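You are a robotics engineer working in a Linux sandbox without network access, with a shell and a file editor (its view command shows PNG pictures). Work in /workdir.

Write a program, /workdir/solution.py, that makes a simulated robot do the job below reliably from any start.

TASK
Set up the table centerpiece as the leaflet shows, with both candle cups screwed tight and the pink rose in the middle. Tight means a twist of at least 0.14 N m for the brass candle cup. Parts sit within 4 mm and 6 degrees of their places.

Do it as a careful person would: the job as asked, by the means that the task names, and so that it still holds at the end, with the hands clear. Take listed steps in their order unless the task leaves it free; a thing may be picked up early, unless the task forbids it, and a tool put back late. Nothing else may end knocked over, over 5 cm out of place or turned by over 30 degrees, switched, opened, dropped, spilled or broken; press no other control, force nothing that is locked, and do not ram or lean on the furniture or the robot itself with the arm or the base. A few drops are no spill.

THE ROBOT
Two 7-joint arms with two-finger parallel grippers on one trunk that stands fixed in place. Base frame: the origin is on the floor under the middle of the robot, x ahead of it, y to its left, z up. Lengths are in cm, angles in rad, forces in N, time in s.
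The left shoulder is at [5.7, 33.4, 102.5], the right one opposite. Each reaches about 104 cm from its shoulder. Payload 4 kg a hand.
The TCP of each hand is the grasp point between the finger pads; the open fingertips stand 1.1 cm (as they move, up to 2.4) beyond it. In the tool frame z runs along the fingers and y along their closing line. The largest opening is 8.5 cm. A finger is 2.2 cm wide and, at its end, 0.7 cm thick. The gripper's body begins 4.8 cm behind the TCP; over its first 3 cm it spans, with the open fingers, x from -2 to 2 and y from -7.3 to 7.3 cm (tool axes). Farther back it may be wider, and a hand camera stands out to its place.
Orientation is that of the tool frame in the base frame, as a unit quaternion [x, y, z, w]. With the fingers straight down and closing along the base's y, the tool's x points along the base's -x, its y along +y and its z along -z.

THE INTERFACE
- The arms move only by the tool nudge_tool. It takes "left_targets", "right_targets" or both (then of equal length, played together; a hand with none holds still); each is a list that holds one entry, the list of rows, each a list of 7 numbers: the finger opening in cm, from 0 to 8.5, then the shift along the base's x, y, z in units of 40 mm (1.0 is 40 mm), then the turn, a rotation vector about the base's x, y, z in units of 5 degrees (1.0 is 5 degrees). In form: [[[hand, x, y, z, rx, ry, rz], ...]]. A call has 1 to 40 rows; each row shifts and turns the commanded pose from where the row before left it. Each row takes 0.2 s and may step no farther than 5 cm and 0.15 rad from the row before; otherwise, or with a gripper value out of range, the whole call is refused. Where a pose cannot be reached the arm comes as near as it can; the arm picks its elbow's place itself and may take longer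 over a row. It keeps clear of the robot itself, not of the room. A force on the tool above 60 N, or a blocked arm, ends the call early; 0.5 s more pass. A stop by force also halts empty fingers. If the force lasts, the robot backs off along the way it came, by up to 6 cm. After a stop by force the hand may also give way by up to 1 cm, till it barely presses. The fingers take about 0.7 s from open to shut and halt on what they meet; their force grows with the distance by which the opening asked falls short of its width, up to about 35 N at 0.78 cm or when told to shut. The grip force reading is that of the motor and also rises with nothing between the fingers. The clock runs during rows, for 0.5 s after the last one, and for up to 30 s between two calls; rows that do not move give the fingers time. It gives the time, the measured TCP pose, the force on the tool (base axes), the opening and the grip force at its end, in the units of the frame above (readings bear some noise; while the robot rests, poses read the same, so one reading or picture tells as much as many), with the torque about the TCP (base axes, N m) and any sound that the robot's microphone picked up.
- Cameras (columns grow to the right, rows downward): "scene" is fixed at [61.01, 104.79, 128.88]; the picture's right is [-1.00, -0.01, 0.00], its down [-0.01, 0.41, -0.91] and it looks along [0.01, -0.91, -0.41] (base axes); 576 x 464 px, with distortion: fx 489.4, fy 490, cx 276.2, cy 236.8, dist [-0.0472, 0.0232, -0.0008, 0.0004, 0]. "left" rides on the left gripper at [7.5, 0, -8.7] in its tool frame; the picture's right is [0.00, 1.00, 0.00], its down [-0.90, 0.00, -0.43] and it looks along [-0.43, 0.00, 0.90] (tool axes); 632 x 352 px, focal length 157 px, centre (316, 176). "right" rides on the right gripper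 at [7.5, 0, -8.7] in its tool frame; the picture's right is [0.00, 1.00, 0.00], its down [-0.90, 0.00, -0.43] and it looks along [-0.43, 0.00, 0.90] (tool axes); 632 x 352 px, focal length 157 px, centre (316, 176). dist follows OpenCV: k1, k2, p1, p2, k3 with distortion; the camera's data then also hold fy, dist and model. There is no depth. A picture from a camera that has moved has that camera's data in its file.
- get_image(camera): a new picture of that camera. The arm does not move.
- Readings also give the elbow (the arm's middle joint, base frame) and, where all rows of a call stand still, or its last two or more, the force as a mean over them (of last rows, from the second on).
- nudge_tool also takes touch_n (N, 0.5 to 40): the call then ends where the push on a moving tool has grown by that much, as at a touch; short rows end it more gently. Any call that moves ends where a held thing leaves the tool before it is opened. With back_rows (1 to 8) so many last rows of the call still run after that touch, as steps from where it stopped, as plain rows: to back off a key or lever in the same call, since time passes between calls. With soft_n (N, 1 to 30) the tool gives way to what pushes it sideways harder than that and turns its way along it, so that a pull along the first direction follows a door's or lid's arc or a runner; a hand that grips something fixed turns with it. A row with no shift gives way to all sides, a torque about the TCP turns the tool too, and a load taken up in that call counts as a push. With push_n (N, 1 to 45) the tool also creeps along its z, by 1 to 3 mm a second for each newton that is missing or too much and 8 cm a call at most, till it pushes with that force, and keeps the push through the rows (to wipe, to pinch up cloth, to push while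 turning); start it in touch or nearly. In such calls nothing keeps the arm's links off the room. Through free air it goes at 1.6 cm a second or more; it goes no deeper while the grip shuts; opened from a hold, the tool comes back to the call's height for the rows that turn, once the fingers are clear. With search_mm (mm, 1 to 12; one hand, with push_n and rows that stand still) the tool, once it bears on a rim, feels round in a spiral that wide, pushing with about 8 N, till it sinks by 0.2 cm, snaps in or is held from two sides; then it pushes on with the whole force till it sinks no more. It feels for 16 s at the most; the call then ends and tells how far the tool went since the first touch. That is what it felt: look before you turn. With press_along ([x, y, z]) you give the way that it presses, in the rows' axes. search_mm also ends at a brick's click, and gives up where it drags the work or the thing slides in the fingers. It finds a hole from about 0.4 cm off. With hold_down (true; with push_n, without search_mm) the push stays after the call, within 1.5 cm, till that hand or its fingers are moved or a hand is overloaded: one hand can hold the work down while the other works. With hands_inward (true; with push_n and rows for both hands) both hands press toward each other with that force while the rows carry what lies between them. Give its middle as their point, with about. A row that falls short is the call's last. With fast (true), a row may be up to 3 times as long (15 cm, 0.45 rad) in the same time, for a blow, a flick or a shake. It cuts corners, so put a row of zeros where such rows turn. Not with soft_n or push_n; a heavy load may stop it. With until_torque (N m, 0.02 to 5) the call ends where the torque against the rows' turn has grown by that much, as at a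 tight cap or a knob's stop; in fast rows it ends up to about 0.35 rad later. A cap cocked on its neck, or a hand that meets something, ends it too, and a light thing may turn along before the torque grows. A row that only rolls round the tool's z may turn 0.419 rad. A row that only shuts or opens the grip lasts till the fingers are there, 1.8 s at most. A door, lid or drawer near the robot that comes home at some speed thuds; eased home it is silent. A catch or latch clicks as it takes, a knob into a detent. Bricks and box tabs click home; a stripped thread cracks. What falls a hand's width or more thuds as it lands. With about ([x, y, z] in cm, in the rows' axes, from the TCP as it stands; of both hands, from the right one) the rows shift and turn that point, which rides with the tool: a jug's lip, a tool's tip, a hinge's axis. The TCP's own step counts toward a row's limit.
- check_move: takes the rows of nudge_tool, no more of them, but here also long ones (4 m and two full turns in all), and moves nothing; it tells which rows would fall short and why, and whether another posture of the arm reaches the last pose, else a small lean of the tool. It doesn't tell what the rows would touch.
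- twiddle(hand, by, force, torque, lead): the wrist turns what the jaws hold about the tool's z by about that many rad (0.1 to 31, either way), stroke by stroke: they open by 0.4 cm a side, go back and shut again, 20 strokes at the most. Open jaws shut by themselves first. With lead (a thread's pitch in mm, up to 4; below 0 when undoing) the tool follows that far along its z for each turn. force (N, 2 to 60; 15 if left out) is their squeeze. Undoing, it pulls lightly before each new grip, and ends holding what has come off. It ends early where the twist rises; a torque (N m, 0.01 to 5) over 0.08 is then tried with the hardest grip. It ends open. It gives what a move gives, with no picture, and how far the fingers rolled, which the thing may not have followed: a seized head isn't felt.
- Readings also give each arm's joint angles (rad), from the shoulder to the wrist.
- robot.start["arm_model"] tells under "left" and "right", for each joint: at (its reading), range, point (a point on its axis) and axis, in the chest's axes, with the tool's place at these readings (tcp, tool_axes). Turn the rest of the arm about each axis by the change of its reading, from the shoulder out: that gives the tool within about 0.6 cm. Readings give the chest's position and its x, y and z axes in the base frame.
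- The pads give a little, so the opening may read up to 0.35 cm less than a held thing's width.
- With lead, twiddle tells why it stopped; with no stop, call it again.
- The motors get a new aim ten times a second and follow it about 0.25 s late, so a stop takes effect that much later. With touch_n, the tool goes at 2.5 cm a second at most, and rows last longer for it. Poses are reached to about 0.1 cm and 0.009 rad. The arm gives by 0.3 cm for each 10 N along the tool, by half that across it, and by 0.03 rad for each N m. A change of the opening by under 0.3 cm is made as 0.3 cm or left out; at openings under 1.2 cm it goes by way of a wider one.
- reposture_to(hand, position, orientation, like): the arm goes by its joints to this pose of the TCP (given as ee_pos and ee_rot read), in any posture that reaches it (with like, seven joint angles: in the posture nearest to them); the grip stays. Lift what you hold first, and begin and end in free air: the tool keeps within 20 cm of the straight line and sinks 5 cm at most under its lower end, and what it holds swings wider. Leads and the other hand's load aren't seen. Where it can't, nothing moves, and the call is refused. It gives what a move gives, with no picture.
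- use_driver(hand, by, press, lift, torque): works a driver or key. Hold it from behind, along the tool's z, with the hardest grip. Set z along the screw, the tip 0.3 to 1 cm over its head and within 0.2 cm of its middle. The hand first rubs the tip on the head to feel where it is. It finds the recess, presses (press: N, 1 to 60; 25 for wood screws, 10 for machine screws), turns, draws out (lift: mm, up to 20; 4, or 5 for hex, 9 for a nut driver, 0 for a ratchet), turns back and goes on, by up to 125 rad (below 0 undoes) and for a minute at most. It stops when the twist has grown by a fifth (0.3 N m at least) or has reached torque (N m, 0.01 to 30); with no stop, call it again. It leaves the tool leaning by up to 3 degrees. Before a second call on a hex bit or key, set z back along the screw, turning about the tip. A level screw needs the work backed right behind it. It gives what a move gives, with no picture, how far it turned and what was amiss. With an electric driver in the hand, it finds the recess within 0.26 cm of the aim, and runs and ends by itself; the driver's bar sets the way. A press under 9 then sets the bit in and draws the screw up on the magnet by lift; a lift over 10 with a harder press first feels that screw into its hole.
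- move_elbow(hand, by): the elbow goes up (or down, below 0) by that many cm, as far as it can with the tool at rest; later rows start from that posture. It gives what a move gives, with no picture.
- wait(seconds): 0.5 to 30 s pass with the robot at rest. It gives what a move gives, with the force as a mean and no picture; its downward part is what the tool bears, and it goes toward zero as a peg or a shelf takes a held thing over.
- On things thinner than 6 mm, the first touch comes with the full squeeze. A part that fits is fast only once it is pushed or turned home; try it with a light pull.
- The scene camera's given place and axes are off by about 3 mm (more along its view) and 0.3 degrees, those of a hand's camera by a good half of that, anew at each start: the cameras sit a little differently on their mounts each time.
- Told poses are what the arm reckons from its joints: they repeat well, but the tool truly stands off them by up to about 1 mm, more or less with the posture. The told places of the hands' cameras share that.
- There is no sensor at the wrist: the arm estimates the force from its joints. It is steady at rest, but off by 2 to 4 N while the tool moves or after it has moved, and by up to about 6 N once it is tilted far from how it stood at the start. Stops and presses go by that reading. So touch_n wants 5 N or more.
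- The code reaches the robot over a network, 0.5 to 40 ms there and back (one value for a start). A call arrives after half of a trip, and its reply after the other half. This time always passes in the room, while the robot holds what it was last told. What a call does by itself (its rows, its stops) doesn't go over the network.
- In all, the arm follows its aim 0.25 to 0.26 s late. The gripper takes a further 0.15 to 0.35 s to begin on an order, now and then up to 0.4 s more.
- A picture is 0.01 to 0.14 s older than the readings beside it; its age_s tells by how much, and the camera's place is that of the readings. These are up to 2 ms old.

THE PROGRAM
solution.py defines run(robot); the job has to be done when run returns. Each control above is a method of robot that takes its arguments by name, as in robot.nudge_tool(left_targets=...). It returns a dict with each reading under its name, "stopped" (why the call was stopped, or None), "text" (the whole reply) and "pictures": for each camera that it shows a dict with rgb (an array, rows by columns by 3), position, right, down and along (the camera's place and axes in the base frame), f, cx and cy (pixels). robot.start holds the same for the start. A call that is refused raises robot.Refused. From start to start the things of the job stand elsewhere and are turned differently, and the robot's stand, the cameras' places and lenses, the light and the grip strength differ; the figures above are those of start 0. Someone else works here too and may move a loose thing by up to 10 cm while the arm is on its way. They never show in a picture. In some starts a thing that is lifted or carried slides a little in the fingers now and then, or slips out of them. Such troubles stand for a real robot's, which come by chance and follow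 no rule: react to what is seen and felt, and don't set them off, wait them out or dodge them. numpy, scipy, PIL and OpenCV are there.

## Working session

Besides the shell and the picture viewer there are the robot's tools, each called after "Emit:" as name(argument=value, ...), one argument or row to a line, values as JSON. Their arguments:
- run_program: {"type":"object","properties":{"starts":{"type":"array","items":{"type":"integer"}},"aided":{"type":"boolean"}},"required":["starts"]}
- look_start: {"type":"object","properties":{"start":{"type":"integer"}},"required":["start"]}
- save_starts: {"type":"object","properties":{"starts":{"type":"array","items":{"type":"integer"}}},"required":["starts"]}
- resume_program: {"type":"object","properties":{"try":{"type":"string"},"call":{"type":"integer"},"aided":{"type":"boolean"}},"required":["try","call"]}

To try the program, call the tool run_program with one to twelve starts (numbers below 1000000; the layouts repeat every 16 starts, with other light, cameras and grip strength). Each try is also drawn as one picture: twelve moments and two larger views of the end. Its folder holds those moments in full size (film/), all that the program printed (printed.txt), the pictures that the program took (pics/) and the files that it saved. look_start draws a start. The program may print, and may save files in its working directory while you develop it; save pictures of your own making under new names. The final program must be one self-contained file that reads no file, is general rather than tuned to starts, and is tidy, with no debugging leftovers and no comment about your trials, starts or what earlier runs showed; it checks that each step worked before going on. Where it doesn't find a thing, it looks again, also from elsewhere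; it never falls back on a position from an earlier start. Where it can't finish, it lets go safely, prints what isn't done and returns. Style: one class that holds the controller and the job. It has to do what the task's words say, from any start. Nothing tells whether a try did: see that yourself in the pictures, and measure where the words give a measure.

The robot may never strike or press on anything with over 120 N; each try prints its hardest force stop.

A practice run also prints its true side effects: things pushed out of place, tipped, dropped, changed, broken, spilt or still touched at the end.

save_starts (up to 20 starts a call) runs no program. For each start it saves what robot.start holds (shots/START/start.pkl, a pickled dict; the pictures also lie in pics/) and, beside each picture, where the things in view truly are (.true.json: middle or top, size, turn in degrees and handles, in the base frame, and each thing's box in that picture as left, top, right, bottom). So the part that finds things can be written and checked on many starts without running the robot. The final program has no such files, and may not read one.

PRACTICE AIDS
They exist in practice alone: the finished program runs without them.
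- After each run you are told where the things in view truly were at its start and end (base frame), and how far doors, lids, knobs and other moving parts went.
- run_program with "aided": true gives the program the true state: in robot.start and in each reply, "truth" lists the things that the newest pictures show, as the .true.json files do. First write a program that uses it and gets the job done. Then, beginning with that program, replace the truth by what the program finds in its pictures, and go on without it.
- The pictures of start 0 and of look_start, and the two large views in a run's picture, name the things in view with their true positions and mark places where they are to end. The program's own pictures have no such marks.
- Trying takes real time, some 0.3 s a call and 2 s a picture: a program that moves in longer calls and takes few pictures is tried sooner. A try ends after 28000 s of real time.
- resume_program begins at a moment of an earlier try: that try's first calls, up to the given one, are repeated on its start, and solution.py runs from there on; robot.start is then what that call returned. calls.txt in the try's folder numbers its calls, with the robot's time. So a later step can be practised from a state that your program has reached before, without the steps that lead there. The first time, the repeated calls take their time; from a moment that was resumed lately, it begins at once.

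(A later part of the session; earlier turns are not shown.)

View /workdir/runs/081_start343/film.png

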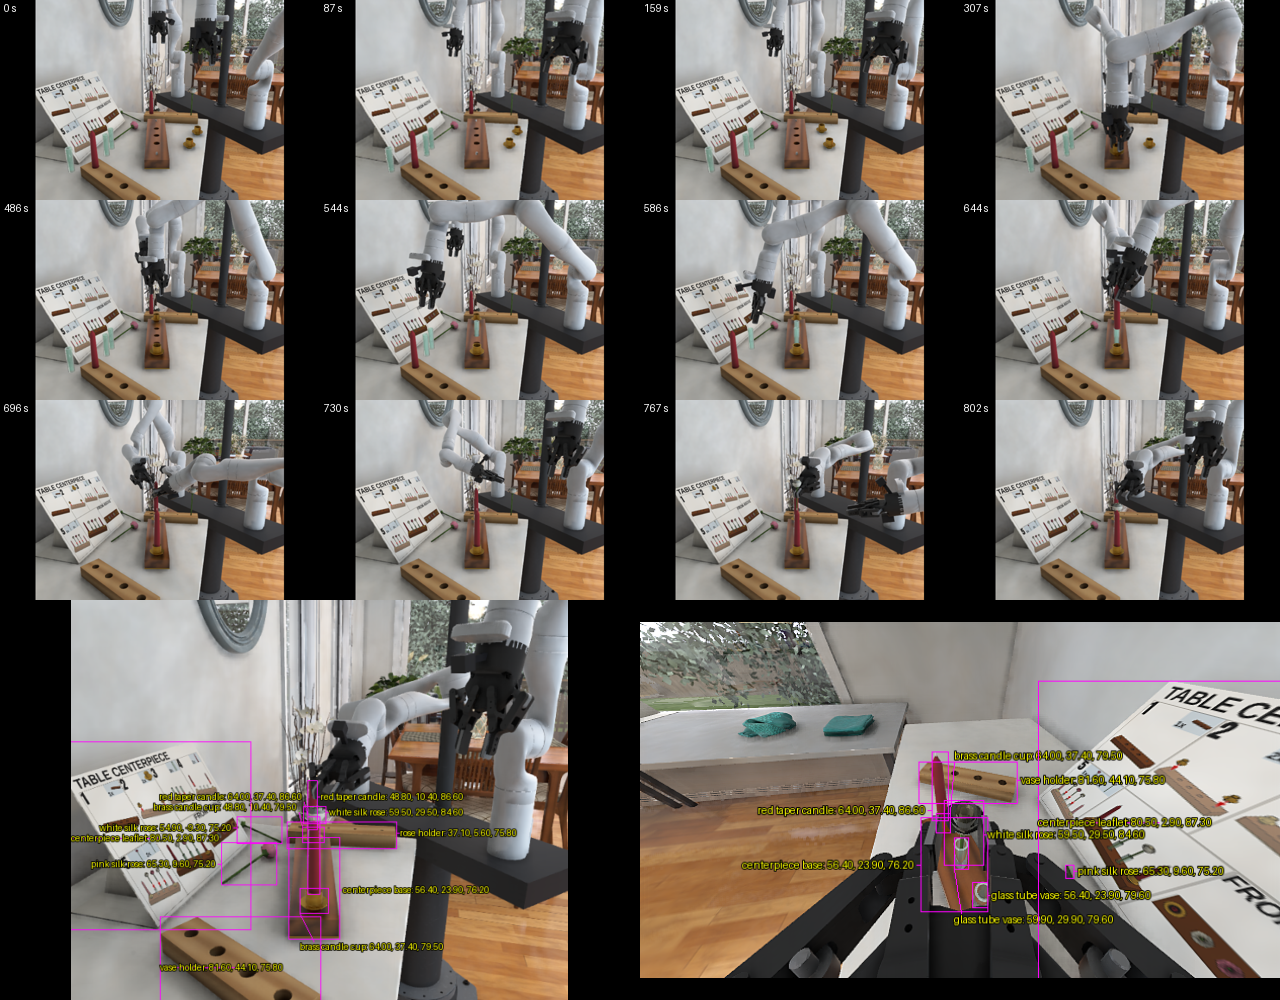

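View /workdir/runs/081_start346/film.png

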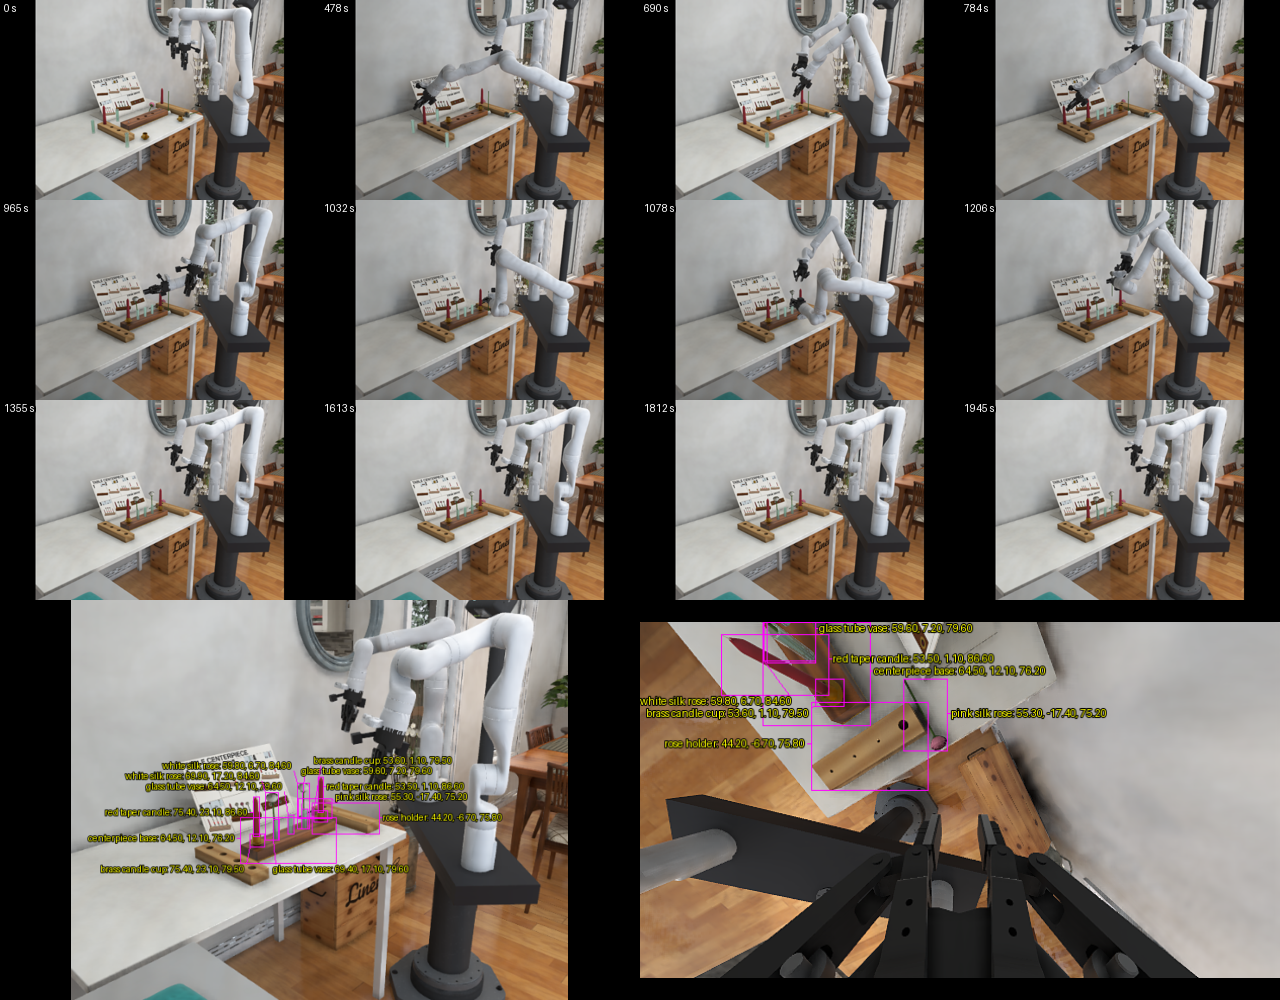

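```bash
cd /workdir && cat src/c_job.py | sed -n 1,420p
```

```text
# ---------------------------------------------------------------- ways to hold and to mount the parts

# For each kind, in the leaflet's order: its places along the base; the heights over the table of its foot when it
# first meets its seat, below which it counts as in, and when it is home; the opening that clears it; the openings
# read while it is held; how far off it has to look in the fingers for the pictures to be believed; and how far
# aside it is tried when it lands on the rim.
STEPS = {
    "cup": Record(places=STUDS, entry=4.5, sunk=4.25, home=BOARD, opening=4.8, widths=(1.8, 3.4), play=0.45, miss=0),
    "tube": Record(places=HOLES, entry=BOARD, sunk=2.6, home=1.2, opening=4, widths=(1.7, 2.5), play=0.3, miss=0.2),
    "candle": Record(places=STUDS, entry=7.3, sunk=6.4, home=5.1, opening=3.8, widths=(1.1, 2.4), play=0.18, miss=0.2),
    "rose": Record(places=HOLES, entry=10.0, sunk=6.5, home=1.8, opening=3, widths=(0.12, 0.9), play=0, miss=0.4),
}
HOLDS = {"cup": "candle", "tube": "rose"}
THREAD_TURNS, THREAD_DEPTH = 3.0, 0.4
TIGHT = 0.24
# How a rose is leant toward the rim of its tube before it is let go, and between which leans it rests on that rim
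# with its foot near the tube's middle (degrees).
SET_LEAN, LEAST_LEAN, MOST_LEAN = 2.6, 1.8, 5.0
# The leans and bites with which the fingertips stay off the table when they take a lying tube or candle.
OFF_THE_TABLE = ((45, 0.1), (60, 0.35), (90, 0.7), (120, 0.35), (135, 0.1))
# Further heights, leans and bites, for a part that has fallen into a tight spot.
POOR_HOLDS = {
    "cup": [(-0.1, 110, 0.6), (-0.1, 130, 0.6), (2.8, 92, 0.7), (3.1, 112, 0.7)],
    "tube": [(height, lean, bite) for height in (1.1, 3.2, 5.6, 7.7) for lean, bite in OFF_THE_TABLE],
    "candle": [(height, lean, bite - 0.1) for height in (1.3, 6, 10.5, 12.5) for lean, bite in OFF_THE_TABLE],
    "rose": [(height, lean, 0.45) for height in (3, 5, 9.5) for lean in (60, 84, 110)],
}


def grasps(kind, cramped=False):
    """Ways to hold a part: the tool's pose in the part's frame, a cost, and the arc of a screwing stroke.

    The pads meet the part's axis at a height, with the fingertips a bite beyond it and the tool at a lean to it.
    """
    if kind == "cup":
        strokes = ((0, 180, 0), (0, 90, 1), (15, 120, 0.5), (15, 60, 1.5), (28, 90, 1.2), (28, 60, 1.8),
                   (28, 30, 3.2), (40, 60, 2.5), (48, 30, 4), (62, 30, 7), (76, 30, 9))
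        ways = [(1.6 + 0.9 * np.cos(np.radians(lean)) + 1.1 * np.sin(np.radians(lean)), lean, 0.9, cost, arc)
                for lean, arc, cost in strokes] + [(0.1, 180, 0.9, 3, 30), (-0.15, 165, 0.9, 3, 30)]
    elif kind == "tube":
        ways = [(6.8, 15, 1.2, 0, 0), (6.8, 30, 1.2, 0.3, 0), (6.8, 45, 1.2, 0.6, 0), (6.8, 62, 1.2, 0.6, 0),
                (7.0, 76, 1.2, 1, 0), (7.0, 76, 0.55, 3, 0), (7.3, 88, 0.75, 2, 0)]
        ways += [(height, lean, bite, 4, 0) for height in (2, 4.4, 6.8) for lean, bite in OFF_THE_TABLE]
    elif kind == "candle":
        ways = [(11, 28, 1.2, 1, 0), (9.5, 45, 1.2, 0.3, 0), (8.5, 60, 1.2, 0, 0), (8.5, 74, 1.2, 0.2, 0),
                (10.5, 82, 0.9, 1.2, 0), (8, 87, 0.6, 2.5, 0)]
        ways += [(height, lean, bite - 0.1, 4, 0) for height in (4, 8.5) for lean, bite in OFF_THE_TABLE]
    else:
        ways = [(height, lean, bite, a + b + c, 0)
                for height, a in ((12, 0), (12.8, 0.8), (10.5, 0.8), (8.5, 4), (6.8, 6))
                for lean, b in ((72, 0.6), (84, 0), (94, 0.5), (102, 1.5)) for bite, c in ((0.9, 0), (0.5, 1.5))]
    if cramped:
        ways += [(height, lean, bite, 8, 30) for height, lean, bite in POOR_HOLDS[kind]]
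    tip = fingertip(np.mean(STEPS[kind].widths))
    return [Record(tool=shift(z=height) @ aim(0, np.radians(lean)) @ turn(Z, roll) @ shift(z=bite - tip),
                   cost=cost + (0.7 if roll else 0), arc=np.radians(arc))
            for height, lean, bite, cost, arc in ways for roll in ((0, np.pi) if lean else (0,))]


def part_balls(kind):
    """Balls that cover a part, in its own frame."""
    balls = []
    for radius, low, high in PARTS[kind].drums:
        if high - low < radius:
            balls += [(*point, 0.3) for point in ring(radius - 0.3, (low + high) / 2, 20)]
        else:
            inset = min(radius, (high - low) / 2)
            count = int((high - low - 2 * inset) / max(radius, 0.6)) + 2
            balls += [(0, 0, z, radius) for z in np.linspace(low + inset, high - inset, count)]
    return np.array(balls)


def tool_gaps(poses, balls, solids):
    """The least gap to the solids or the table of balls that ride on each pose."""
    cover = carried(poses, balls)
    return np.minimum(clearance(cover, solids), (cover[..., Z] - cover[..., 3]).min(-1) - TABLE)


def look_pose(x, y, azimuth, lean, height=31.0):
    return shift(x, y, TABLE + height) @ aim(np.radians(azimuth), np.radians(lean))


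REST = {"left": look_pose(42, 50, 5, 15, 33), "right": look_pose(42, -30, 15, 12, 33)}
SURVEY = {"right": ((46, -20, 17, 28), (60, -22, 10, 22), (58, -4, 20, 25), (44, -2, -25, 20), (42, -24, 30, 14)),
          "left": ((50, 38, 0, 28), (43, 20, -45, 18), (58, 26, -45, 28), (68, 8, -20, 22), (80, 22, -15, 28),
                   (88, 38, 0, 35), (78, 48, -20, 35), (64, 48, -45, 32))}
# The robot's own mast and shoulder plate, and the side of the room that the elbows keep out of.
KEEP_OUT = [block(shift(-5, 0, 100), (12, 12, 100)), block(shift(0, 0, 60), (17, 48, 16)),
            block(shift(50, -98, 100), (100, 50, 100))]
MOUNT_SPREADS = {"left": np.repeat([0.2, 0.003], 3), "right": np.repeat([0.2, 0.003], 3),
                 "scene": np.array([0.3, 0.3, 0.6, 0.006, 0.006, 0.006])}
DRIFT, IN_FINGERS = np.repeat([0.1, 0.001], 3), np.array([0.5, 0.04, 0.5, 0.008, 0.15, 0.008])
AZIMUTHS = np.radians(np.arange(0, 360, 12))
MOST_ROUNDS, MOST_IN_A_ROW = 50, 12


class Centerpiece:
    """Finds the parts, plans and drives both arms, and mounts one part after the other.

    A step that goes wrong raises RuntimeError; the table is then looked over again and the work goes on.
    """

    def __init__(self, robot):
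        self.robot, self.state = robot, robot.start
        self.opening = {hand: min(self.state[hand + "_width"], 8.5) for hand in HANDS}
        self.corrections, self.calibrated = {camera: np.eye(4) for camera in MOUNT_SPREADS}, False
        self.furnishings, self.loose, self.mounted = [], [], {}
        self.held, self.table = None, block(shift(70, 15, TABLE - 2.5), (60, 80, 2.5))
        self.surveys = self.streak = 0
        self.bad_leans = {spot: np.zeros(3) for spot in HOLES}
        self.random = np.random.default_rng(0)

    # ------------------------------------------------------------ readings and plain moves

    def tcp(self, hand):
        return pose_of(self.state, hand)

    def joints(self, hand):
        return np.array(self.state[hand + "_joint angles"])

    def holds(self, hand):
        return self.held is not None and self.held.hand == hand

    def call(self, control, **arguments):
        """Runs one of the robot's controls and checks that a held part is still held."""
        self.state = getattr(self.robot, control)(**arguments)
        if self.held:
            hand, part = self.held.hand, self.held.part
            part.pose = self.tcp(hand) @ self.held.hold
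            if self.state[hand + "_width"] < STEPS[part.kind].widths[0]:
                self.held = None
                raise RuntimeError(f"the {part.kind} slipped out of the fingers")

    def move(self, hand, keys, stride=3.0, sweep=0.11, **guards):
        """Goes through key poses in straight lines; with guards, tells whether the tool was held up on the way."""
        for stops in (list(keys), [keys[-1]]):
            path = through([self.tcp(hand)] + stops, stride, sweep)
            steps, vectors = difference(path[:-1], path[1:])
            rows = np.column_stack([np.full(len(steps), self.opening[hand]), steps / 4, np.degrees(vectors) / 5])
            for batch in np.array_split(rows, (len(rows) + 39) // 40):
                self.call("nudge_tool", **{hand + "_targets": [batch.tolist()]}, **guards)
                if self.state["stopped"] and guards:
                    return True
                if self.state["stopped"]:
                    raise RuntimeError(f"the {hand} arm was stopped: {self.state['stopped']}")
            step, vector = difference(self.tcp(hand), keys[-1])
            if length(step) < 0.7 and length(vector) < 0.07:
                return False
            if "touch_n" in guards:
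                return True
        raise RuntimeError(f"the {hand} arm fell short")

    def grip(self, hand, opening):
        self.opening[hand] = float(opening)
        self.call("nudge_tool", **{hand + "_targets": [[[float(opening), 0, 0, 0, 0, 0, 0]] * 2]})

    # ------------------------------------------------------------ what is where

    @property
    def base(self):
        return self.furnishings[0]

    @property
    def cramped(self):
        """Every other try in a long run of setbacks makes do with poorer holds and less room for the fingers."""
        return self.streak > 2 and self.streak % 2 == 1

    def place_of(self, kind, spot):
        return self.base.pose @ shift(spot, 0, STEPS[kind].home)

    def standing(self):
        """All things but the one in a hand."""
        return self.furnishings + self.loose + list(self.mounted.values())

    def occluders(self, seen_through=None):
        return [(thing, solid) for thing in self.standing() if thing is not seen_through for solid in solids_of(thing)]

    def obstacles(self, ignore=()):
        solids = [solid for thing, solid in self.occluders() if not any(thing is other for other in ignore)]
        if not solids:
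            return KEEP_OUT + [block(shift(70, 15, TABLE), (40, 60, 22))]
        return KEEP_OUT + solids + [wall_behind(self.furnishings[3], self.table)]

    def tool_balls(self, hand):
        """Balls that cover a hand as it is now, with what it holds."""
        balls = hand_balls(self.state[hand + "_width"])
        if self.holds(hand):
            balls = np.concatenate([balls, carried(self.held.hold, part_balls(self.held.part.kind))])
        return balls

    # ------------------------------------------------------------ planning

    @staticmethod
    def strain(hand, track, path, solids, margin=1.0):
        """How awkward joint tracks are; infinite where one falls short, nears a limit or closes in on a solid."""
        frames = forward(hand, track)
        links = link_balls(frames)
        rooms = joint_room(track)
        gaps = np.minimum(clearance(links, solids), (links[..., Z] - links[..., 3]).min(-1) - TABLE)
        room, gap, jump = rooms.min(-1), gaps.min(-1), np.abs(np.diff(track, axis=-2)).max((-1, -2))
        sound = ((length(frames[7][..., :3, 3] - path[..., :3, 3]).max(-1) < 0.2) & (jump < 0.45)
                 & (room > np.minimum(0.13, rooms[..., 0] - 0.02))
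                 & (gap > (margin if margin > 1 else np.minimum(margin, gaps[..., 0] - 0.3))))
        cost = (3 * ramp(room, 0.5, 0.13) + ramp(gap, 6, 1) + 2 * ramp(jump, 0.2, 0.45)
                + 0.25 * np.abs(track[..., [2, 4]]).max(-2).sum(-1))
        return np.where(sound, cost, np.inf)

    def routes(self, hand, keys, groups, opening, solids, costs=0.0, margin=0.25, keep=4):
        """The cheapest route of each group, out of candidates given as stacks of key poses."""
        keys = np.stack(np.broadcast_arrays(*keys))
        balls = hand_balls(opening)
        # Setbacks in a row shuffle the costs, so that other routes get their turn.
        costs = costs + 1.5 * max(self.streak - 1, 0) * self.random.random(groups.shape)
        reach = length(wrist_offset(hand, keys))
        chosen = np.flatnonzero((reach.max(0) < REACH) & (reach.min(0) > 28) & np.isfinite(costs))
        for key in keys:
            cover = carried(key[chosen], balls)
            clear = (cover[..., Z] - cover[..., 3]).min(-1) > TABLE - 3
            clear[clear] = clearance(cover[clear], [self.table]) > 0.2
            clear[clear] = clearance(cover[clear], solids) > margin
            chosen = chosen[clear]
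        if not len(chosen):
            return {}
        gap = clearance(carried(through(keys[:, chosen], 2.5, 0.25), balls), solids).min(-1)
        first = keys[0, chosen]
        overhead = clearance(carried(shift(z=np.arange(3, 16, 3))[:, None] @ first, balls), solids).min(0)
        facing = (unit(wrist_offset(hand, first)[:, :2]) * (first[:, :2, X] + first[:, :2, Z])).sum(-1)
        costs = (costs[chosen] + 4 * ramp(gap, margin + 1.5, margin) ** 2 + 4 * ramp(overhead, 2.5, 1)
                 + 0.4 * (1 - facing) + ramp(reach.max(0)[chosen], REACH - 3, REACH))
        order = [i for i in np.argsort(costs) if gap[i] > margin]
        order = [i for group in np.unique(groups) for i in [i for i in order if groups[chosen[i]] == group][:keep]]
        if not order:
            return {}
        chosen, costs = chosen[order], costs[order]
        paths = through(keys[:, chosen], 2.5, 0.12)
        postures = np.stack([inverse(hand, paths[:, 0], swivel, flip)
                             for swivel in (-0.5, 0, 0.5, 1.0) for flip in (1, -1)], 1)
        which, how = np.nonzero(joint_room(postures) > 0.2)
        if not len(which):
            return {}
        tracks = follow(hand, postures[which, how], paths[which])
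        totals = costs[which] + self.strain(hand, tracks, paths[which], solids, margin=1.5)
        best = {}
        for k in np.argsort(totals):
            i = chosen[which[k]]
            if np.isfinite(totals[k]) and groups[i] not in best:
                best[groups[i]] = Record(hand=hand, index=i, cost=totals[k], keys=keys[:, i], path=paths[which[k]],
                                         track=tracks[k], opening=opening)
        return best

    @staticmethod
    def hovering(hand, pose):
        """A route of a single pose, with the elbow on top."""
        return Record(hand=hand, path=pose[None], track=follow(hand, inverse(hand, pose, 0.0, 1), pose[None]))

    def around(self, hand, ignore=()):
        """The obstacles for one arm while the other rests."""
        other = OTHER[hand]
        return self.obstacles(ignore) + arm_solids(other, self.hovering(other, REST[other]).track[0])

    def pick_routes(self, hand, part, ways, ignore=()):
        """For each way to hold a part, the best route: look, look closer, grasp, lift."""
        others = [solid for thing in self.loose + self.furnishings[3:] for solid in solids_of(thing)
                  if not any(thing is other for other in (part, *ignore))]
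        gaps = clearance(carried(shift(z=np.arange(0, 9, 0.4)) @ part.pose, part_balls(part.kind)), others)
        if gaps.min() < min(gaps[0], 0) - 0.3:
            return {}
        turns = turn(Z, AZIMUTHS)
        grasp = (part.pose @ turns @ np.array([way.tool for way in ways])[:, None]).reshape(-1, 4, 4)
        near = grasp @ shift(z=-6)
        groups = np.repeat(np.arange(len(ways)), len(turns))
        opening = STEPS[part.kind].widths[1] + 0.6 if self.cramped else STEPS[part.kind].opening
        crowded = clearance(carried(grasp, hand_balls(opening)), solids_of(part)) < 0.15
        return self.routes(hand, [shift(z=7) @ near, near, grasp, shift(z=9) @ grasp], groups, opening,
                           self.around(hand, (part, *ignore)), np.where(crowded, np.inf, 0))

    def set_routes(self, hand, kind, ways, target, spot, ignore=()):
        """For each way to hold a part, the best route to a place: above, home, (stroke,) back, up."""
        step = STEPS[kind]
        rise = 4.0 if spot is None else step.entry - step.home + 2.5
        others = [solid for thing in self.loose for solid in solids_of(thing)
                  if not any(thing is other for other in ignore)]
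        if clearance(carried(shift(z=np.arange(0, rise + 4)) @ target, part_balls(kind)), others).min() < 0.4:
            return {}
        turns = turn(Z, AZIMUTHS)
        tools = np.array([way.tool for way in ways])[:, None]
        home = (target @ turns @ tools).reshape(-1, 4, 4)
        above = shift(z=rise + 4) @ home
        if spot is not None:
            home = shift(z=np.repeat([self.short_of_home(kind, way.tool) for way in ways], len(turns))) @ home
        keys = [above, home]
        if kind == "cup" and spot is not None:
            arcs = np.array([way.arc for way in ways])[:, None]
            keys += [(target @ turn(Z, AZIMUTHS - share * arcs) @ tools).reshape(-1, 4, 4)
                     for share in (0.5, 1, 0.5, 0)]
        back = home @ shift(z=-6)
        routes = self.routes(hand, keys + [back, shift(z=5) @ back], np.repeat(np.arange(len(ways)), len(turns)),
                             step.opening, self.around(hand, ignore))
        for group, route in routes.items():
            route.spot, route.target, route.arc = spot, target, ways[group].arc
        return routes

    @staticmethod
    def short_of_home(kind, tool):
        """How far a rose that is held low on its stem has to slide by itself, as the fingers stay over the tube."""
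        pads = place(tool, np.array([[0, 0, 1.5]]))[0, Z]
        return max(10.2 - pads, 0) if kind == "rose" else 0.0

    def open_spots(self, part):
        spots = [spot for spot in STEPS[part.kind].places if self.mounted.get((part.kind, spot), part) is part]
        return [spot for spot in spots if part.kind != "rose" or part.pink == (spot == 0)]

    def plans(self, parts, targets, ignore=()):
        """The best grasp and routes for each part, hand and target; a target is a pose and its spot on the base."""
        kind, found = parts[0].kind, []
        ways = grasps(kind, self.cramped)
        for hand in HANDS:
            picks = [self.pick_routes(hand, part, ways, ignore) for part in parts]
            usable = sorted({group for routes in picks for group in routes})
            for target, spot in targets if usable else ():
                leaving = parts if len(parts) == 1 else []
                sets = self.set_routes(hand, kind, [ways[i] for i in usable], target, spot, (*ignore, *leaving))
                for part, routes in zip(parts, picks):
                    options = [(routes[i].cost + sets[k].cost + ways[i].cost, i, k) for k, i in enumerate(usable)
                               if i in routes and k in sets and (spot is None or spot in self.open_spots(part))]
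                    if options:
                        cost, i, k = min(options)
                        found.append(Record(part=part, cost=cost, way=ways[i], pick=routes[i], set=sets[k]))
        return sorted(found, key=lambda plan: plan.cost)

    def free_places(self, part, tip, height, count=10):
        """Poses in which a part could wait on a bare patch of the table, the roomiest first."""
        spots = self.base.pose @ shift(*grid(np.arange(-24, 46, 3), np.arange(-18, 19, 2), [0]).T)
        rest = turn(Y, np.radians(tip))
        rest = shift(-rest[X, Z] * np.mean(PARTS[part.kind].shows), 0, height) @ rest
        rest = turn(Z, AZIMUTHS if tip else [0]) @ rest
        poses, middles = (spots[:, None] @ rest).reshape(-1, 4, 4), np.repeat(spots[:, :2, 3], len(rest), 0)
        balls = carried(poses, part_balls(part.kind)[::-3])
        room = np.minimum(clearance(balls, self.obstacles([part])), 7)
        overhang = (np.abs(local(self.table.pose, balls[..., :3])) - self.table.half)[..., :2].max((-1, -2))
        remote = length(balls[..., :2].mean(-2) - [55, 10]) / 15
        costs = np.where((room > 1.8) & (overhang < -3), remote - room, np.inf)
        found = []
        while len(found) < count and np.isfinite(costs.min()):
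            k = costs.argmin()
            found.append((poses[k], None))
            costs[(length(middles - middles[k]) < 7) & (poses[:, :3, Z] @ poses[k, :3, Z] > 0.7)] = np.inf
        return found

    def choose(self, kind, parts):
        """The next thing to carry and how: one of some parts to the base, or else something to a better place."""
        parts = [part for part in parts if part.kind == kind and self.open_spots(part)]
        if not parts:
            raise RuntimeError(f"no {kind} is in sight")
        spots = sorted({spot for part in parts for spot in self.open_spots(part)})
        targets = [(self.place_of(kind, spot), spot) for spot in spots]
        plans = self.plans(parts, targets)
        if plans:
            # The part whose best plan is the most awkward goes first, while there is the most room.
            best = [next(plan for plan in plans if plan.part is part) for part in parts
                    if any(plan.part is part for plan in plans)]
            part = max(best, key=lambda plan: plan.cost).part
            return min((plan for plan in plans if plan.part is part),
                       key=lambda plan: plan.cost - 0.05 * plan.set.target[X, 3])
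        ends = np.array([part.pose[:3, 3] for part in parts] + [target[:3, 3] for target, _ in targets])

        def remoteness(thing):
            return min(distance(solid, ends).min() for solid in solids_of(thing))

        def helps(plan):
            """Whether a part can go to the base once the thing is where the plan takes it."""
            before, plan.part.pose = plan.part.pose, plan.set.target
            found = self.plans(parts, targets)
            plan.part.pose = before
            return bool(found)

        others = sorted((thing for thing in self.loose if thing.kind != kind), key=remoteness)[:3]
        blockers = [other for other in others if self.plans(parts, targets, [other])]
        if not blockers and self.plans(parts, targets, others):
            blockers = others
        detours = []
        for thing in blockers + parts:
            for rest in RESTS[thing.kind]:
                for plan in self.plans([thing], self.free_places(thing, *rest))[:8]:
                    if helps(plan):
                        return plan
                    detours.append((plan.part.pose[Z, Z] - plan.set.target[Z, Z] + self.random.random() / 3, plan))
        if not detours:
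            raise RuntimeError(f"no {kind} can be brought to its place")
        return min(detours, key=lambda pair: pair[0])[1]

    # ------------------------------------------------------------ travelling

    @staticmethod
    def passable(path, balls, solids, margin):
        """Whether the tool keeps a margin along a path, or at least gains room from both of its ends on."""
        gaps = tool_gaps(path, balls, solids)
        run = np.concatenate([[0], np.cumsum(length(np.diff(path[:, :3, 3], axis=0)))])
        needed = np.minimum(gaps[0] + 0.1 * (run - 4).clip(0), gaps[-1] + 0.1 * (run[-1] - run - 4).clip(0)) - 0.2
        return (gaps > np.minimum(needed, margin)).all()

    def straight_way(self, route, solids):
        """Key poses that lead up, across and down to a route and leave the arm in a good posture for it, or None."""
        hand, goal = route.hand, route.path[0]
        here, onward = self.tcp(hand), np.concatenate([route.path[:1], route.path])
        planned = self.strain(hand, np.concatenate([route.track[:1], route.track]), onward, solids)
        for level in max(here[Z, 3], goal[Z, 3]) + np.array([0, 4, 8, 13, 19, 26]):
            keys = [raised(hand, here, level), raised(hand, goal, level), goal]
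            path = through([here] + keys)
            if self.passable(path, self.tool_balls(hand), solids, 2.5):
                track = follow(hand, self.joints(hand), path)
                if (np.isfinite(self.strain(hand, track, path, solids))
                        and self.strain(hand, follow(hand, track[-1], onward), onward, solids) < planned + 0.6):
                    return keys
        return None

    def ladder(self, hand, joints, solids):
        """The postures well clear of everything that lifting the tool straight up leads to, each with the rise."""
```

```bash
cd /workdir && cat src/c_job.py | sed -n 420,760p
```

```text
        """The postures well clear of everything that lifting the tool straight up leads to, each with the rise."""
        pose, balls, found = forward(hand, joints)[7], self.tool_balls(hand), []
        for rise in (0, 5, 10, 16, 24):
            path = through([pose, raised(hand, pose, pose[Z, 3] + rise)])
            track = follow(hand, joints, path)
            if (tool_gaps(path[-1], balls, solids) > 4 and self.passable(path, balls, solids, 2.5)
                    and np.isfinite(self.strain(hand, track, path, solids))):
                found.append((rise, track[-1]))
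        return found

    def swinging_way(self, route, solids):
        """Postures to swing through, from one above the hand to one above the start of a route, or None."""
        hand = route.hand
        pairs = sorted(itertools.product(self.ladder(hand, self.joints(hand), solids),
                                         self.ladder(hand, route.track[0], solids)),
                       key=lambda pair: pair[0][0] + pair[1][0])
        if not pairs:
            return None
        for spread in (0, 0.2, 0.4, 0.6, 0.9):
            chosen = np.arange(40 if spread else len(pairs)) % len(pairs)
            starts, ends = (np.array([pairs[i][side][1] for i in chosen]) for side in (0, 1))
            middles = (starts + ends) / 2 + self.random.normal(0, spread, starts.shape)
            tracks = np.hstack([np.linspace(starts, middles, 25, axis=1), np.linspace(middles, ends, 25, axis=1)])
            paths = forward(hand, tracks)[7]
            gaps = tool_gaps(paths, self.tool_balls(hand), solids).min(-1)
            costs = self.strain(hand, tracks, paths, solids) + 0.05 * chosen + 3 * ramp(gaps, 9, 3.5)
            best = np.where(gaps > 3.5, costs, np.inf).argmin()
            if gaps[best] > 3.5 and np.isfinite(costs[best]):
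                return [starts[best]] + [middles[best]] * bool(spread) + [ends[best]]
        return None

    def swing(self, hand, start, end):
        """Turns the joints evenly from one posture to another, in pieces small enough for the controller."""
        span, pose = np.abs(end - start).max(), forward(hand, end)[7]
        if span < 0.7:
            try:
                self.call("reposture_to", hand=hand, position=pose[:3, 3].tolist(), like=end.tolist(),
                          orientation=Rotation.from_matrix(pose[:3, :3]).as_quat().tolist())
                if self.state["stopped"]:
                    raise RuntimeError(f"the {hand} arm was stopped: {self.state['stopped']}")
                return
            except self.robot.Refused:
                if span < 0.1:
                    raise
        self.swing(hand, start, (start + end) / 2)
        self.swing(hand, (start + end) / 2, end)

    def go(self, route):
        """Brings a hand to the start of a route if there is a clear way; tells whether there was one."""
        hand = route.hand
        solids = self.obstacles() + arm_solids(OTHER[hand], self.joints(OTHER[hand]))
        keys = self.straight_way(route, solids)
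        if not keys:
            postures = self.swinging_way(route, solids)
            if not postures:
                return False
            self.move(hand, [forward(hand, postures[0])[7]])
            for start, end in zip(postures, postures[1:]):
                self.swing(hand, start, end)
        self.move(hand, keys or [route.path[0]])
        return True

    def travel(self, route):
        """Brings a hand to the start of a route, if need be by way of an easy posture high over the table."""
        easy = self.hovering(route.hand, look_pose(50, 24 * SIDE[route.hand], 0, 25, 42))
        if not (self.go(route) or (self.go(easy) and self.go(route))):
            raise RuntimeError(f"the {route.hand} arm has no clear way")

    def rest(self, hand):
        """Takes a hand out of the way, and first the other one if that bars it."""
        route = self.hovering(hand, shift(z=6 * self.holds(hand)) @ REST[hand])
        if length(self.tcp(hand)[:3, 3] - route.path[0, :3, 3]) > 1 and not self.go(route):
            self.go(self.hovering(OTHER[hand], shift(z=6 * self.holds(OTHER[hand])) @ REST[OTHER[hand]]))
            self.travel(route)

    # ------------------------------------------------------------ looking

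    def view(self, camera):
        picture = self.robot.get_image(camera=camera)["pictures"][camera]
        balls = [arm_balls(hand, self.joints(hand), hand_balls(self.state[hand + "_width"])) for hand in HANDS]
        return make_view(camera, picture, np.concatenate(balls), self.corrections[camera])

    def tour(self):
        """Pictures of the whole table from both hands; each later tour stands a little elsewhere and lower."""
        views = []
        aside = (0, 0) if not self.surveys else 4 * np.array([np.cos(2.4 * self.surveys), np.sin(2.4 * self.surveys)])
        for hand in ("right", "left"):
            self.rest(OTHER[hand])
            for x, y, azimuth, lean in SURVEY[hand]:
                heights = np.array([25, 28, 31, 36, 42] if self.surveys else [31, 31])
                poses = np.array([look_pose(x + aside[0], y + aside[1], azimuth, lean, height) for height in heights])
                solids = self.around(hand)
                gaps = clearance(carried(poses, self.tool_balls(hand)), solids)
                routes = self.routes(hand, [poses, poses], np.zeros(len(poses), int), 8.5, solids,
                                     np.where(gaps > 3, heights / 10, np.inf))
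                if routes:
                    self.travel(routes[0])
                    self.call("wait", seconds=0.5)
                    views.append(self.view(hand))
        self.rest("left")
        self.surveys += 1
        return views + [self.view("scene")]

    @staticmethod
    def slack(thing, spread=1.0):
        """How far a thing at rest may be off: boards and upright parts only slide, others may also tilt."""
        if thing.kind not in PARTS:
            return thing.pose, np.array([spread, spread, 0.02, 1e-4, 1e-4, spread / 15])
        middle, head = middle_of(thing), thing.pose @ shift(z=ROSE_HEAD)
        if abs(thing.pose[Z, Z]) < 0.995:
            if thing.kind == "rose" and head[Z, 3] < TABLE + HEAD_RADIUS + 0.2:
                return shift(*head[:3, 3]), spread * np.array([1, 1, 0.005, 0.1, 0.1, 0.1])
            return middle, spread * np.array([1, 1, 1, 0.1, 0.1, 1e-4])
        tilt = 0.02 if thing.kind == "rose" else 0.003
        return middle, np.array([spread, spread, 0.03, tilt, tilt, 1e-4])

    def stand(self, part):
        """Gives an upright part, or the head of a lying rose, the height of what it rests on."""
        head = (part.pose @ shift(z=ROSE_HEAD))[:3, 3]
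        if part.pose[Z, Z] > 0.995:
            step, ground = STEPS[part.kind], np.append(part.pose[:2, 3], TABLE + 1)
            sunk = [distance(solids_of(board)[0], ground) < 0 for board in self.furnishings[:3]]
            seated = any(length(local(self.base.pose, ground)[:2] - [spot, 0]) < 1.3 for spot in step.places)
            in_rack = {"rose": 0.6, "cup": BOARD}.get(part.kind, 1.2)
            part.pose[Z, 3] = TABLE + (step.home if seated else BOARD if sunk[0] else in_rack * any(sunk))
        elif part.pose[Z, Z] < -0.995:
            part.pose[Z, 3] = TABLE + PARTS[part.kind].drums[-1][2]
        elif part.kind == "rose" and head[Z] < TABLE + HEAD_RADIUS + 1.3:
            head[Z] = TABLE + HEAD_RADIUS
            part.pose = along(head, head - middle_of(part)[:3, 3]) @ shift(z=-ROSE_HEAD)

    def find_boards(self, views):
        """Finds the furnishings; of a board's known place and a new one, that which fits the edges better wins."""
        found = find_furnishings(views)
        if self.furnishings:
            if found[0].pose[:3, X] @ self.base.pose[:3, X] < 0:
                found[0].pose = found[0].pose @ turn(Z, np.pi)
            boards, others = self.furnishings[:3] + found[:3], [p for p in self.occluders() if p[0].kind not in BOARDS]
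            for board in boards:
                refine([board], views, others, [self.slack(board, 2)], (6, 4, 3, 2))
            boards.sort(key=lambda board: -board.support)
            racks = [board for board in boards if board.kind == "rack"]
            second = next(rack for rack in racks if length(rack.pose[:3, 3] - racks[0].pose[:3, 3]) > 14)
            found = [next(board for board in boards if board.kind == "base"), racks[0], second,
                     max(found[3], self.furnishings[3], key=lambda leaflet: min(leaflet.score, 0.4))]
        if min(thing.score for thing in found) < 0.25:
            raise RuntimeError("the base, a rack or the leaflet is not in sight")
        self.furnishings = found

    def survey(self):
        """Looks the table over and finds all things anew; tells whether every part is accounted for."""
        views = self.tour()
        self.find_boards(views)
        self.loose, boards = [], self.furnishings[:3]
        spreads = {camera: spread / (3 if self.calibrated else 1) for camera, spread in MOUNT_SPREADS.items()}
        refine(boards, views, [pair for pair in self.occluders() if pair[0].kind not in PARTS],
               [self.slack(board, 2) for board in boards], (6, 4, 3, 2, 2), spreads)
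        self.table = find_table(views, [solids_of(board)[0] for board in boards])
        for (kind, spot), part in self.mounted.items():
            part.pose = self.place_of(kind, spot)
        for kind, spot in reversed(list(self.mounted)):
            if (HOLDS.get(kind), spot) not in self.mounted and not self.sits(kind, spot, views):
                del self.mounted[kind, spot]
        for kind, step in STEPS.items():
            wanted = len(step.places) - sum(thing.kind == kind for thing in self.standing())
            wanted -= self.held is not None and self.held.part.kind == kind
            self.loose += self.find(kind, wanted, views) if wanted else []
        corrections = refine(boards + self.loose, views, self.occluders(),
                             [self.slack(thing) for thing in boards + self.loose], (3, 2, 2), spreads)
        if not self.calibrated:
            self.corrections, self.calibrated = corrections, True
        count = len(self.loose) + len(self.mounted) + (self.held is not None)
        return count == sum(len(step.places) for step in STEPS.values())

    def find(self, kind, wanted, views):
        """Up to a number of loose parts of one kind that the pictures bear out."""
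        known, found = [thing for thing in self.standing() if thing.kind == kind], []
        solids = [solid for thing in self.furnishings + known for solid in solids_of(thing)]
        solids.append(block(shift(z=-0.6) @ self.table.pose, self.table.half))
        # A known part may lean in its seat, so that the space round it is left out too.
        solids += [drum(thing.pose, 1.8, 0, PARTS[kind].drums[0][2]) for thing in known]
        for part in find_parts(views, kind, wanted + 1, solids):
            self.stand(part)
            refine([part], views, self.occluders(), [self.slack(part)], (4, 3, 2, 2))
            if len(found) < wanted:
                self.orient(part, views)
            twin = any(distance(solids_of(other)[0], middle_of(part)[:3, 3]) < 0.7 for other in known + found)
            if part.score > 0.3 and part.support > 0.35 and part.score + part.support > 0.9 and not twin:
                part.pink = kind == "rose" and seen_share(views, "pink", head_points(part.pose)) > 0.25
                found.append(part)
        return sorted(found, key=lambda part: -part.score)[:wanted]

    def orient(self, part, views):
        """Settles which way round a fallen part lies."""
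        middle = middle_of(part)
        if part.kind == "cup" and part.support < 0.7:
            tips = grid(AZIMUTHS[::2], np.radians([48, 114, 180]), [0])
            starts = middle @ turn(Z, tips[:, 0]) @ turn(Y, tips[:, 1]) @ np.linalg.inv(middle) @ part.pose
            slack = (middle, np.array([1, 1, 1, 0.1, 0.1, 0.1]))
            refine_from(part, [part.pose, *starts], views, self.occluders(), slack)
        elif part.kind == "rose" and part.support < 0.6:
            other = Record(kind="rose", pose=middle @ turn(Y, np.pi) @ np.linalg.inv(middle) @ part.pose)
            self.stand(other)
            refine([other], views, self.occluders(), [self.slack(other)], (4, 3, 2, 2))
            if other.matched > part.matched and other.support > part.support:
                part.pose, part.support = other.pose, other.support
        elif part.kind == "candle" and part.pose[Z, Z] < 0.9:
            slides = shift(z=np.arange(-3, 3.1, 1.5))
            starts = [*part.pose @ slides, *turned_over(part) @ slides]
            refine_from(part, starts, views, self.occluders(), self.slack(part))
        elif part.kind == "tube" and part.pose[Z, Z] < 0.9:
            solids = [solid for _, solid in self.occluders()]
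            part.pose = max(part.pose, turned_over(part), key=lambda pose: end_contrast(views, pose, solids))
        elif part.kind == "tube" and distance(solids_of(self.base)[0], part.pose[:3, 3]) < 0:
            part.pose = turned_over(part) if bottom_up(views, part.pose) else part.pose

    def sits(self, kind, spot, views):
        """Whether the pictures show a mounted part in its seat; a rose that leans badly there is not done."""
        part, home = self.mounted[kind, spot], self.place_of(kind, spot)
        views, solids = [copy(view) for view in views], self.occluders(self.mounted.get(("tube", spot)))
        rim, spreads = shift(z=STEPS[kind].entry - STEPS[kind].home), np.array([0.5, 0.5, 0.2, 0.1, 0.1, 1e-4])
        leans = spin(ring(0.075, 0, 6)) if kind == "rose" else np.eye(4)[None]
        refine_from(part, home @ leans, views, solids, (home @ rim, spreads))
        refine([part, copy(self.base)], views, solids, [(part.pose @ rim, spreads), self.slack(self.base, 0.1)],
               (2, 2, 2), dict.fromkeys(MOUNT_SPREADS, DRIFT))
        offset = np.linalg.inv(home @ rim) @ part.pose @ rim
        lean = np.degrees(np.arccos(min(offset[Z, Z], 1)))
        seated = (part.support > 0.25 and length(offset[:3, 3]) < 1.0 and lean < 10
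                  and not (part.doubtful and bottom_up(views, home)))
        if seated and kind == "rose" and not (part.done and LEAST_LEAN < lean < MOST_LEAN):
            part.done, self.bad_leans[spot] = False, np.sign(lean - SET_LEAN) * unit(part.pose[:3, Z] * [1, 1, 0])
        else:
            part.pose = home
        return seated

    def sight(self, part, hand):
        """Corrects where a loose part lies on the table, from a hand's close picture and the scene's."""
        before = part.pose
        slack = (shift(*middle_of(part)[:3, 3]), np.array([0.3, 0.3, 0.03, 0.002, 0.002, 0.03]))
        refine([part], [self.view(hand), self.view("scene")], self.occluders(), [slack], (6, 4, 3, 2))
        if part.support < 0.38:
            part.pose = before
            raise RuntimeError(f"the {part.kind} is no longer where it was")

    def watch(self, route):
        """Sends the free hand to where its camera sees a held part and its place from the side; tells if it did."""
        hand = OTHER[route.hand]
        kind = self.held.part.kind
        target = route.target[:3, 3] + [0, 0, STEPS[kind].entry - STEPS[kind].home + 4]
        options = grid(AZIMUTHS, np.radians([45, 60, 75]), (15, 21, 28, 38))
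        poses = shift(*target) @ aim(options[:, 0], options[:, 1]) @ shift(z=-options[:, 2])
        lenses = place(poses, np.array([[7.5, 0, -8.7]]))
        sight = target + (lenses - target) * np.linspace(0.1, 0.9, 24)[:, None]
        tool = carried(shift(z=-4) @ route.path[0], hand_balls(self.state[route.hand + "_width"]))
        blind = (length(sight[:, :, None] - tool[:, :3]) < tool[:, 3] + 0.5).any((1, 2))
        for thing, solid in self.occluders():
            blind |= distance(solid, sight).min(-1) < 0.3
        sideways = np.abs(unit(lenses[:, 0] - target) @ route.path[0, :3, Y])
        solids = self.obstacles() + [solid for joints in route.track[::5] for solid in arm_solids(route.hand, joints)]
        found = self.routes(hand, [poses, poses], np.arange(len(poses)) // 12, self.opening[hand], solids,
                            options[:, 2] / 10 + 3 * (1 - sideways) + 4 * blind, margin=5)
        return any(self.go(post) for post in sorted(found.values(), key=lambda post: post.cost))

    def gauge(self, cameras, with_base=False):
        """Measures how the held part sits in the fingers; tells whether its foot is not where it was thought to be."""
        hand, part = self.held.hand, self.held.part
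        views = [self.view(camera) for camera in cameras]
        spreads = {camera: DRIFT for camera in cameras if camera != hand}
        pads, assumed = self.tcp(hand) @ shift(z=1.3), part.pose
        slack = (pads, IN_FINGERS)
        slacks = [slack, self.slack(self.base, 0.1 if with_base else 0.005)]
        refine([part, self.base], views, self.occluders(), slacks, (8, 6, 4, 3, 2, 2), spreads)
        if self.base.support < 0.3:
            raise RuntimeError("the base is no longer where it was")

        def retry(starts):
            held = np.linalg.inv(starts)[:, Z] @ pads[:, 3] < PARTS[part.kind].drums[0][2] + 0.3
            refine_from(part, [part.pose, *starts[held]], views, self.occluders(), slack)

        if part.support < 0.5:
            slides = grid((-1.5, 0), (-0.8, 0, 0.8), np.radians(np.arange(-21, 22, 7)))
            moves = pads @ shift(z=slides[:, 1]) @ turn(Y, slides[:, 2]) @ np.linalg.inv(pads)
            retry(moves @ assumed @ shift(z=slides[:, 0]))
        # A slide along the part shows only at its ends, so that several are tried, and the first hold too.
        retry(np.array([*part.pose @ shift(z=np.arange(-4, 0, 0.8)), self.tcp(hand) @ self.held.grasped]))
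        ends = place(np.linalg.inv(assumed) @ part.pose, grid([0], [0], (0, PARTS[part.kind].drums[-1][2])))
        # The fingers' own centring is truer than the pictures, but for a slide along the part or a clear tilt.
        if length(ends[:, :2]).max() < STEPS[part.kind].play:
            part.pose = assumed @ shift(z=ends[0, Z])
        self.held.hold = np.linalg.inv(self.tcp(hand)) @ part.pose
        return length(part.pose[:2, 3] - assumed[:2, 3]) > 0.2 or abs(ends[0, Z]) > 0.4

    def tube_offset(self, spot, cameras):
        """Measures a held rose and the tube round it in the same pictures; gives how far aside to set its foot."""
        hand, rose = self.held.hand, self.held.part
        home, views = self.place_of("tube", spot), [self.view(camera) for camera in cameras]
        tube = Record(kind="tube", pose=home)
        slacks = [(self.tcp(hand) @ shift(z=1.3), IN_FINGERS / 4), (home, np.array([0.3, 0.3, 0.05, 2e-3, 2e-3, 1e-4]))]
        refine([rose, tube], views, self.occluders(self.mounted["tube", spot]), slacks, (3, 2, 2),
               {camera: DRIFT for camera in cameras if camera != hand})
        self.held.hold = np.linalg.inv(self.tcp(hand)) @ rose.pose
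        # Where a rose leant badly the last time, its foot stood off the middle, which is made good.
        return (tube.pose[:3, 3] - home[:3, 3]) * [1, 1, 0] + 0.1 * self.bad_leans[spot]

    # ------------------------------------------------------------ the steps of the job

    def prepare(self, route):
        """Brings an empty hand to the start of a route, opened as that needs, with the other one out of the way."""
        self.rest(OTHER[route.hand])
        if abs(self.opening[route.hand] - route.opening) > 0.1:
            self.grip(route.hand, route.opening)
        self.travel(route)

    def pick(self, plan):
        route, part = plan.pick, plan.part
        hand, step = route.hand, STEPS[part.kind]
        self.prepare(route)
        tool = np.linalg.inv(part.pose) @ route.keys[2]
        self.sight(part, hand)
        self.move(hand, [part.pose @ tool @ shift(z=-6)], stride=2)
        self.sight(part, hand)
        grasp = part.pose @ tool
        self.move(hand, [grasp @ shift(z=-4.5)], stride=1)
        if self.move(hand, [grasp], stride=0.5, touch_n=9) and length(self.tcp(hand)[:3, 3] - grasp[:3, 3]) > 0.3:
            self.move(hand, [grasp @ shift(z=-6)], stride=1.5)
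            raise RuntimeError(f"the fingers met something on their way to the {part.kind}")
        self.grip(hand, 0)
        if not step.widths[0] < self.state[hand + "_width"] < step.widths[1]:
            self.grip(hand, route.opening)
            self.move(hand, [grasp @ shift(z=-6)], stride=1.5)
            raise RuntimeError(f"the fingers did not close on the {part.kind}")
        self.loose = [other for other in self.loose if other is not part]
        self.mounted = {key: other for key, other in self.mounted.items() if other is not part}
        part.doubtful = part.kind == "tube" and part.pose[Z, Z] < 0.9
        # The jaws have centred the part between them.
        hold = np.linalg.inv(self.tcp(hand)) @ part.pose
        axis = hold[:3, Z] * [1, 0, 1]
        hold[:3, :3] = spin(np.cross(hold[:3, Z], unit(axis)))[:3, :3] @ hold[:3, :3]
        hold[:3, 3] = (np.linalg.inv(self.tcp(hand)) @ grasp @ np.linalg.inv(tool))[:3, 3] * [1, 0, 1]
        self.held = Record(hand=hand, part=part, hold=hold, grasped=hold, failures=0, aside=plan.set.spot is None)
        self.move(hand, [shift(z=4) @ self.tcp(hand)], stride=0.8)
```

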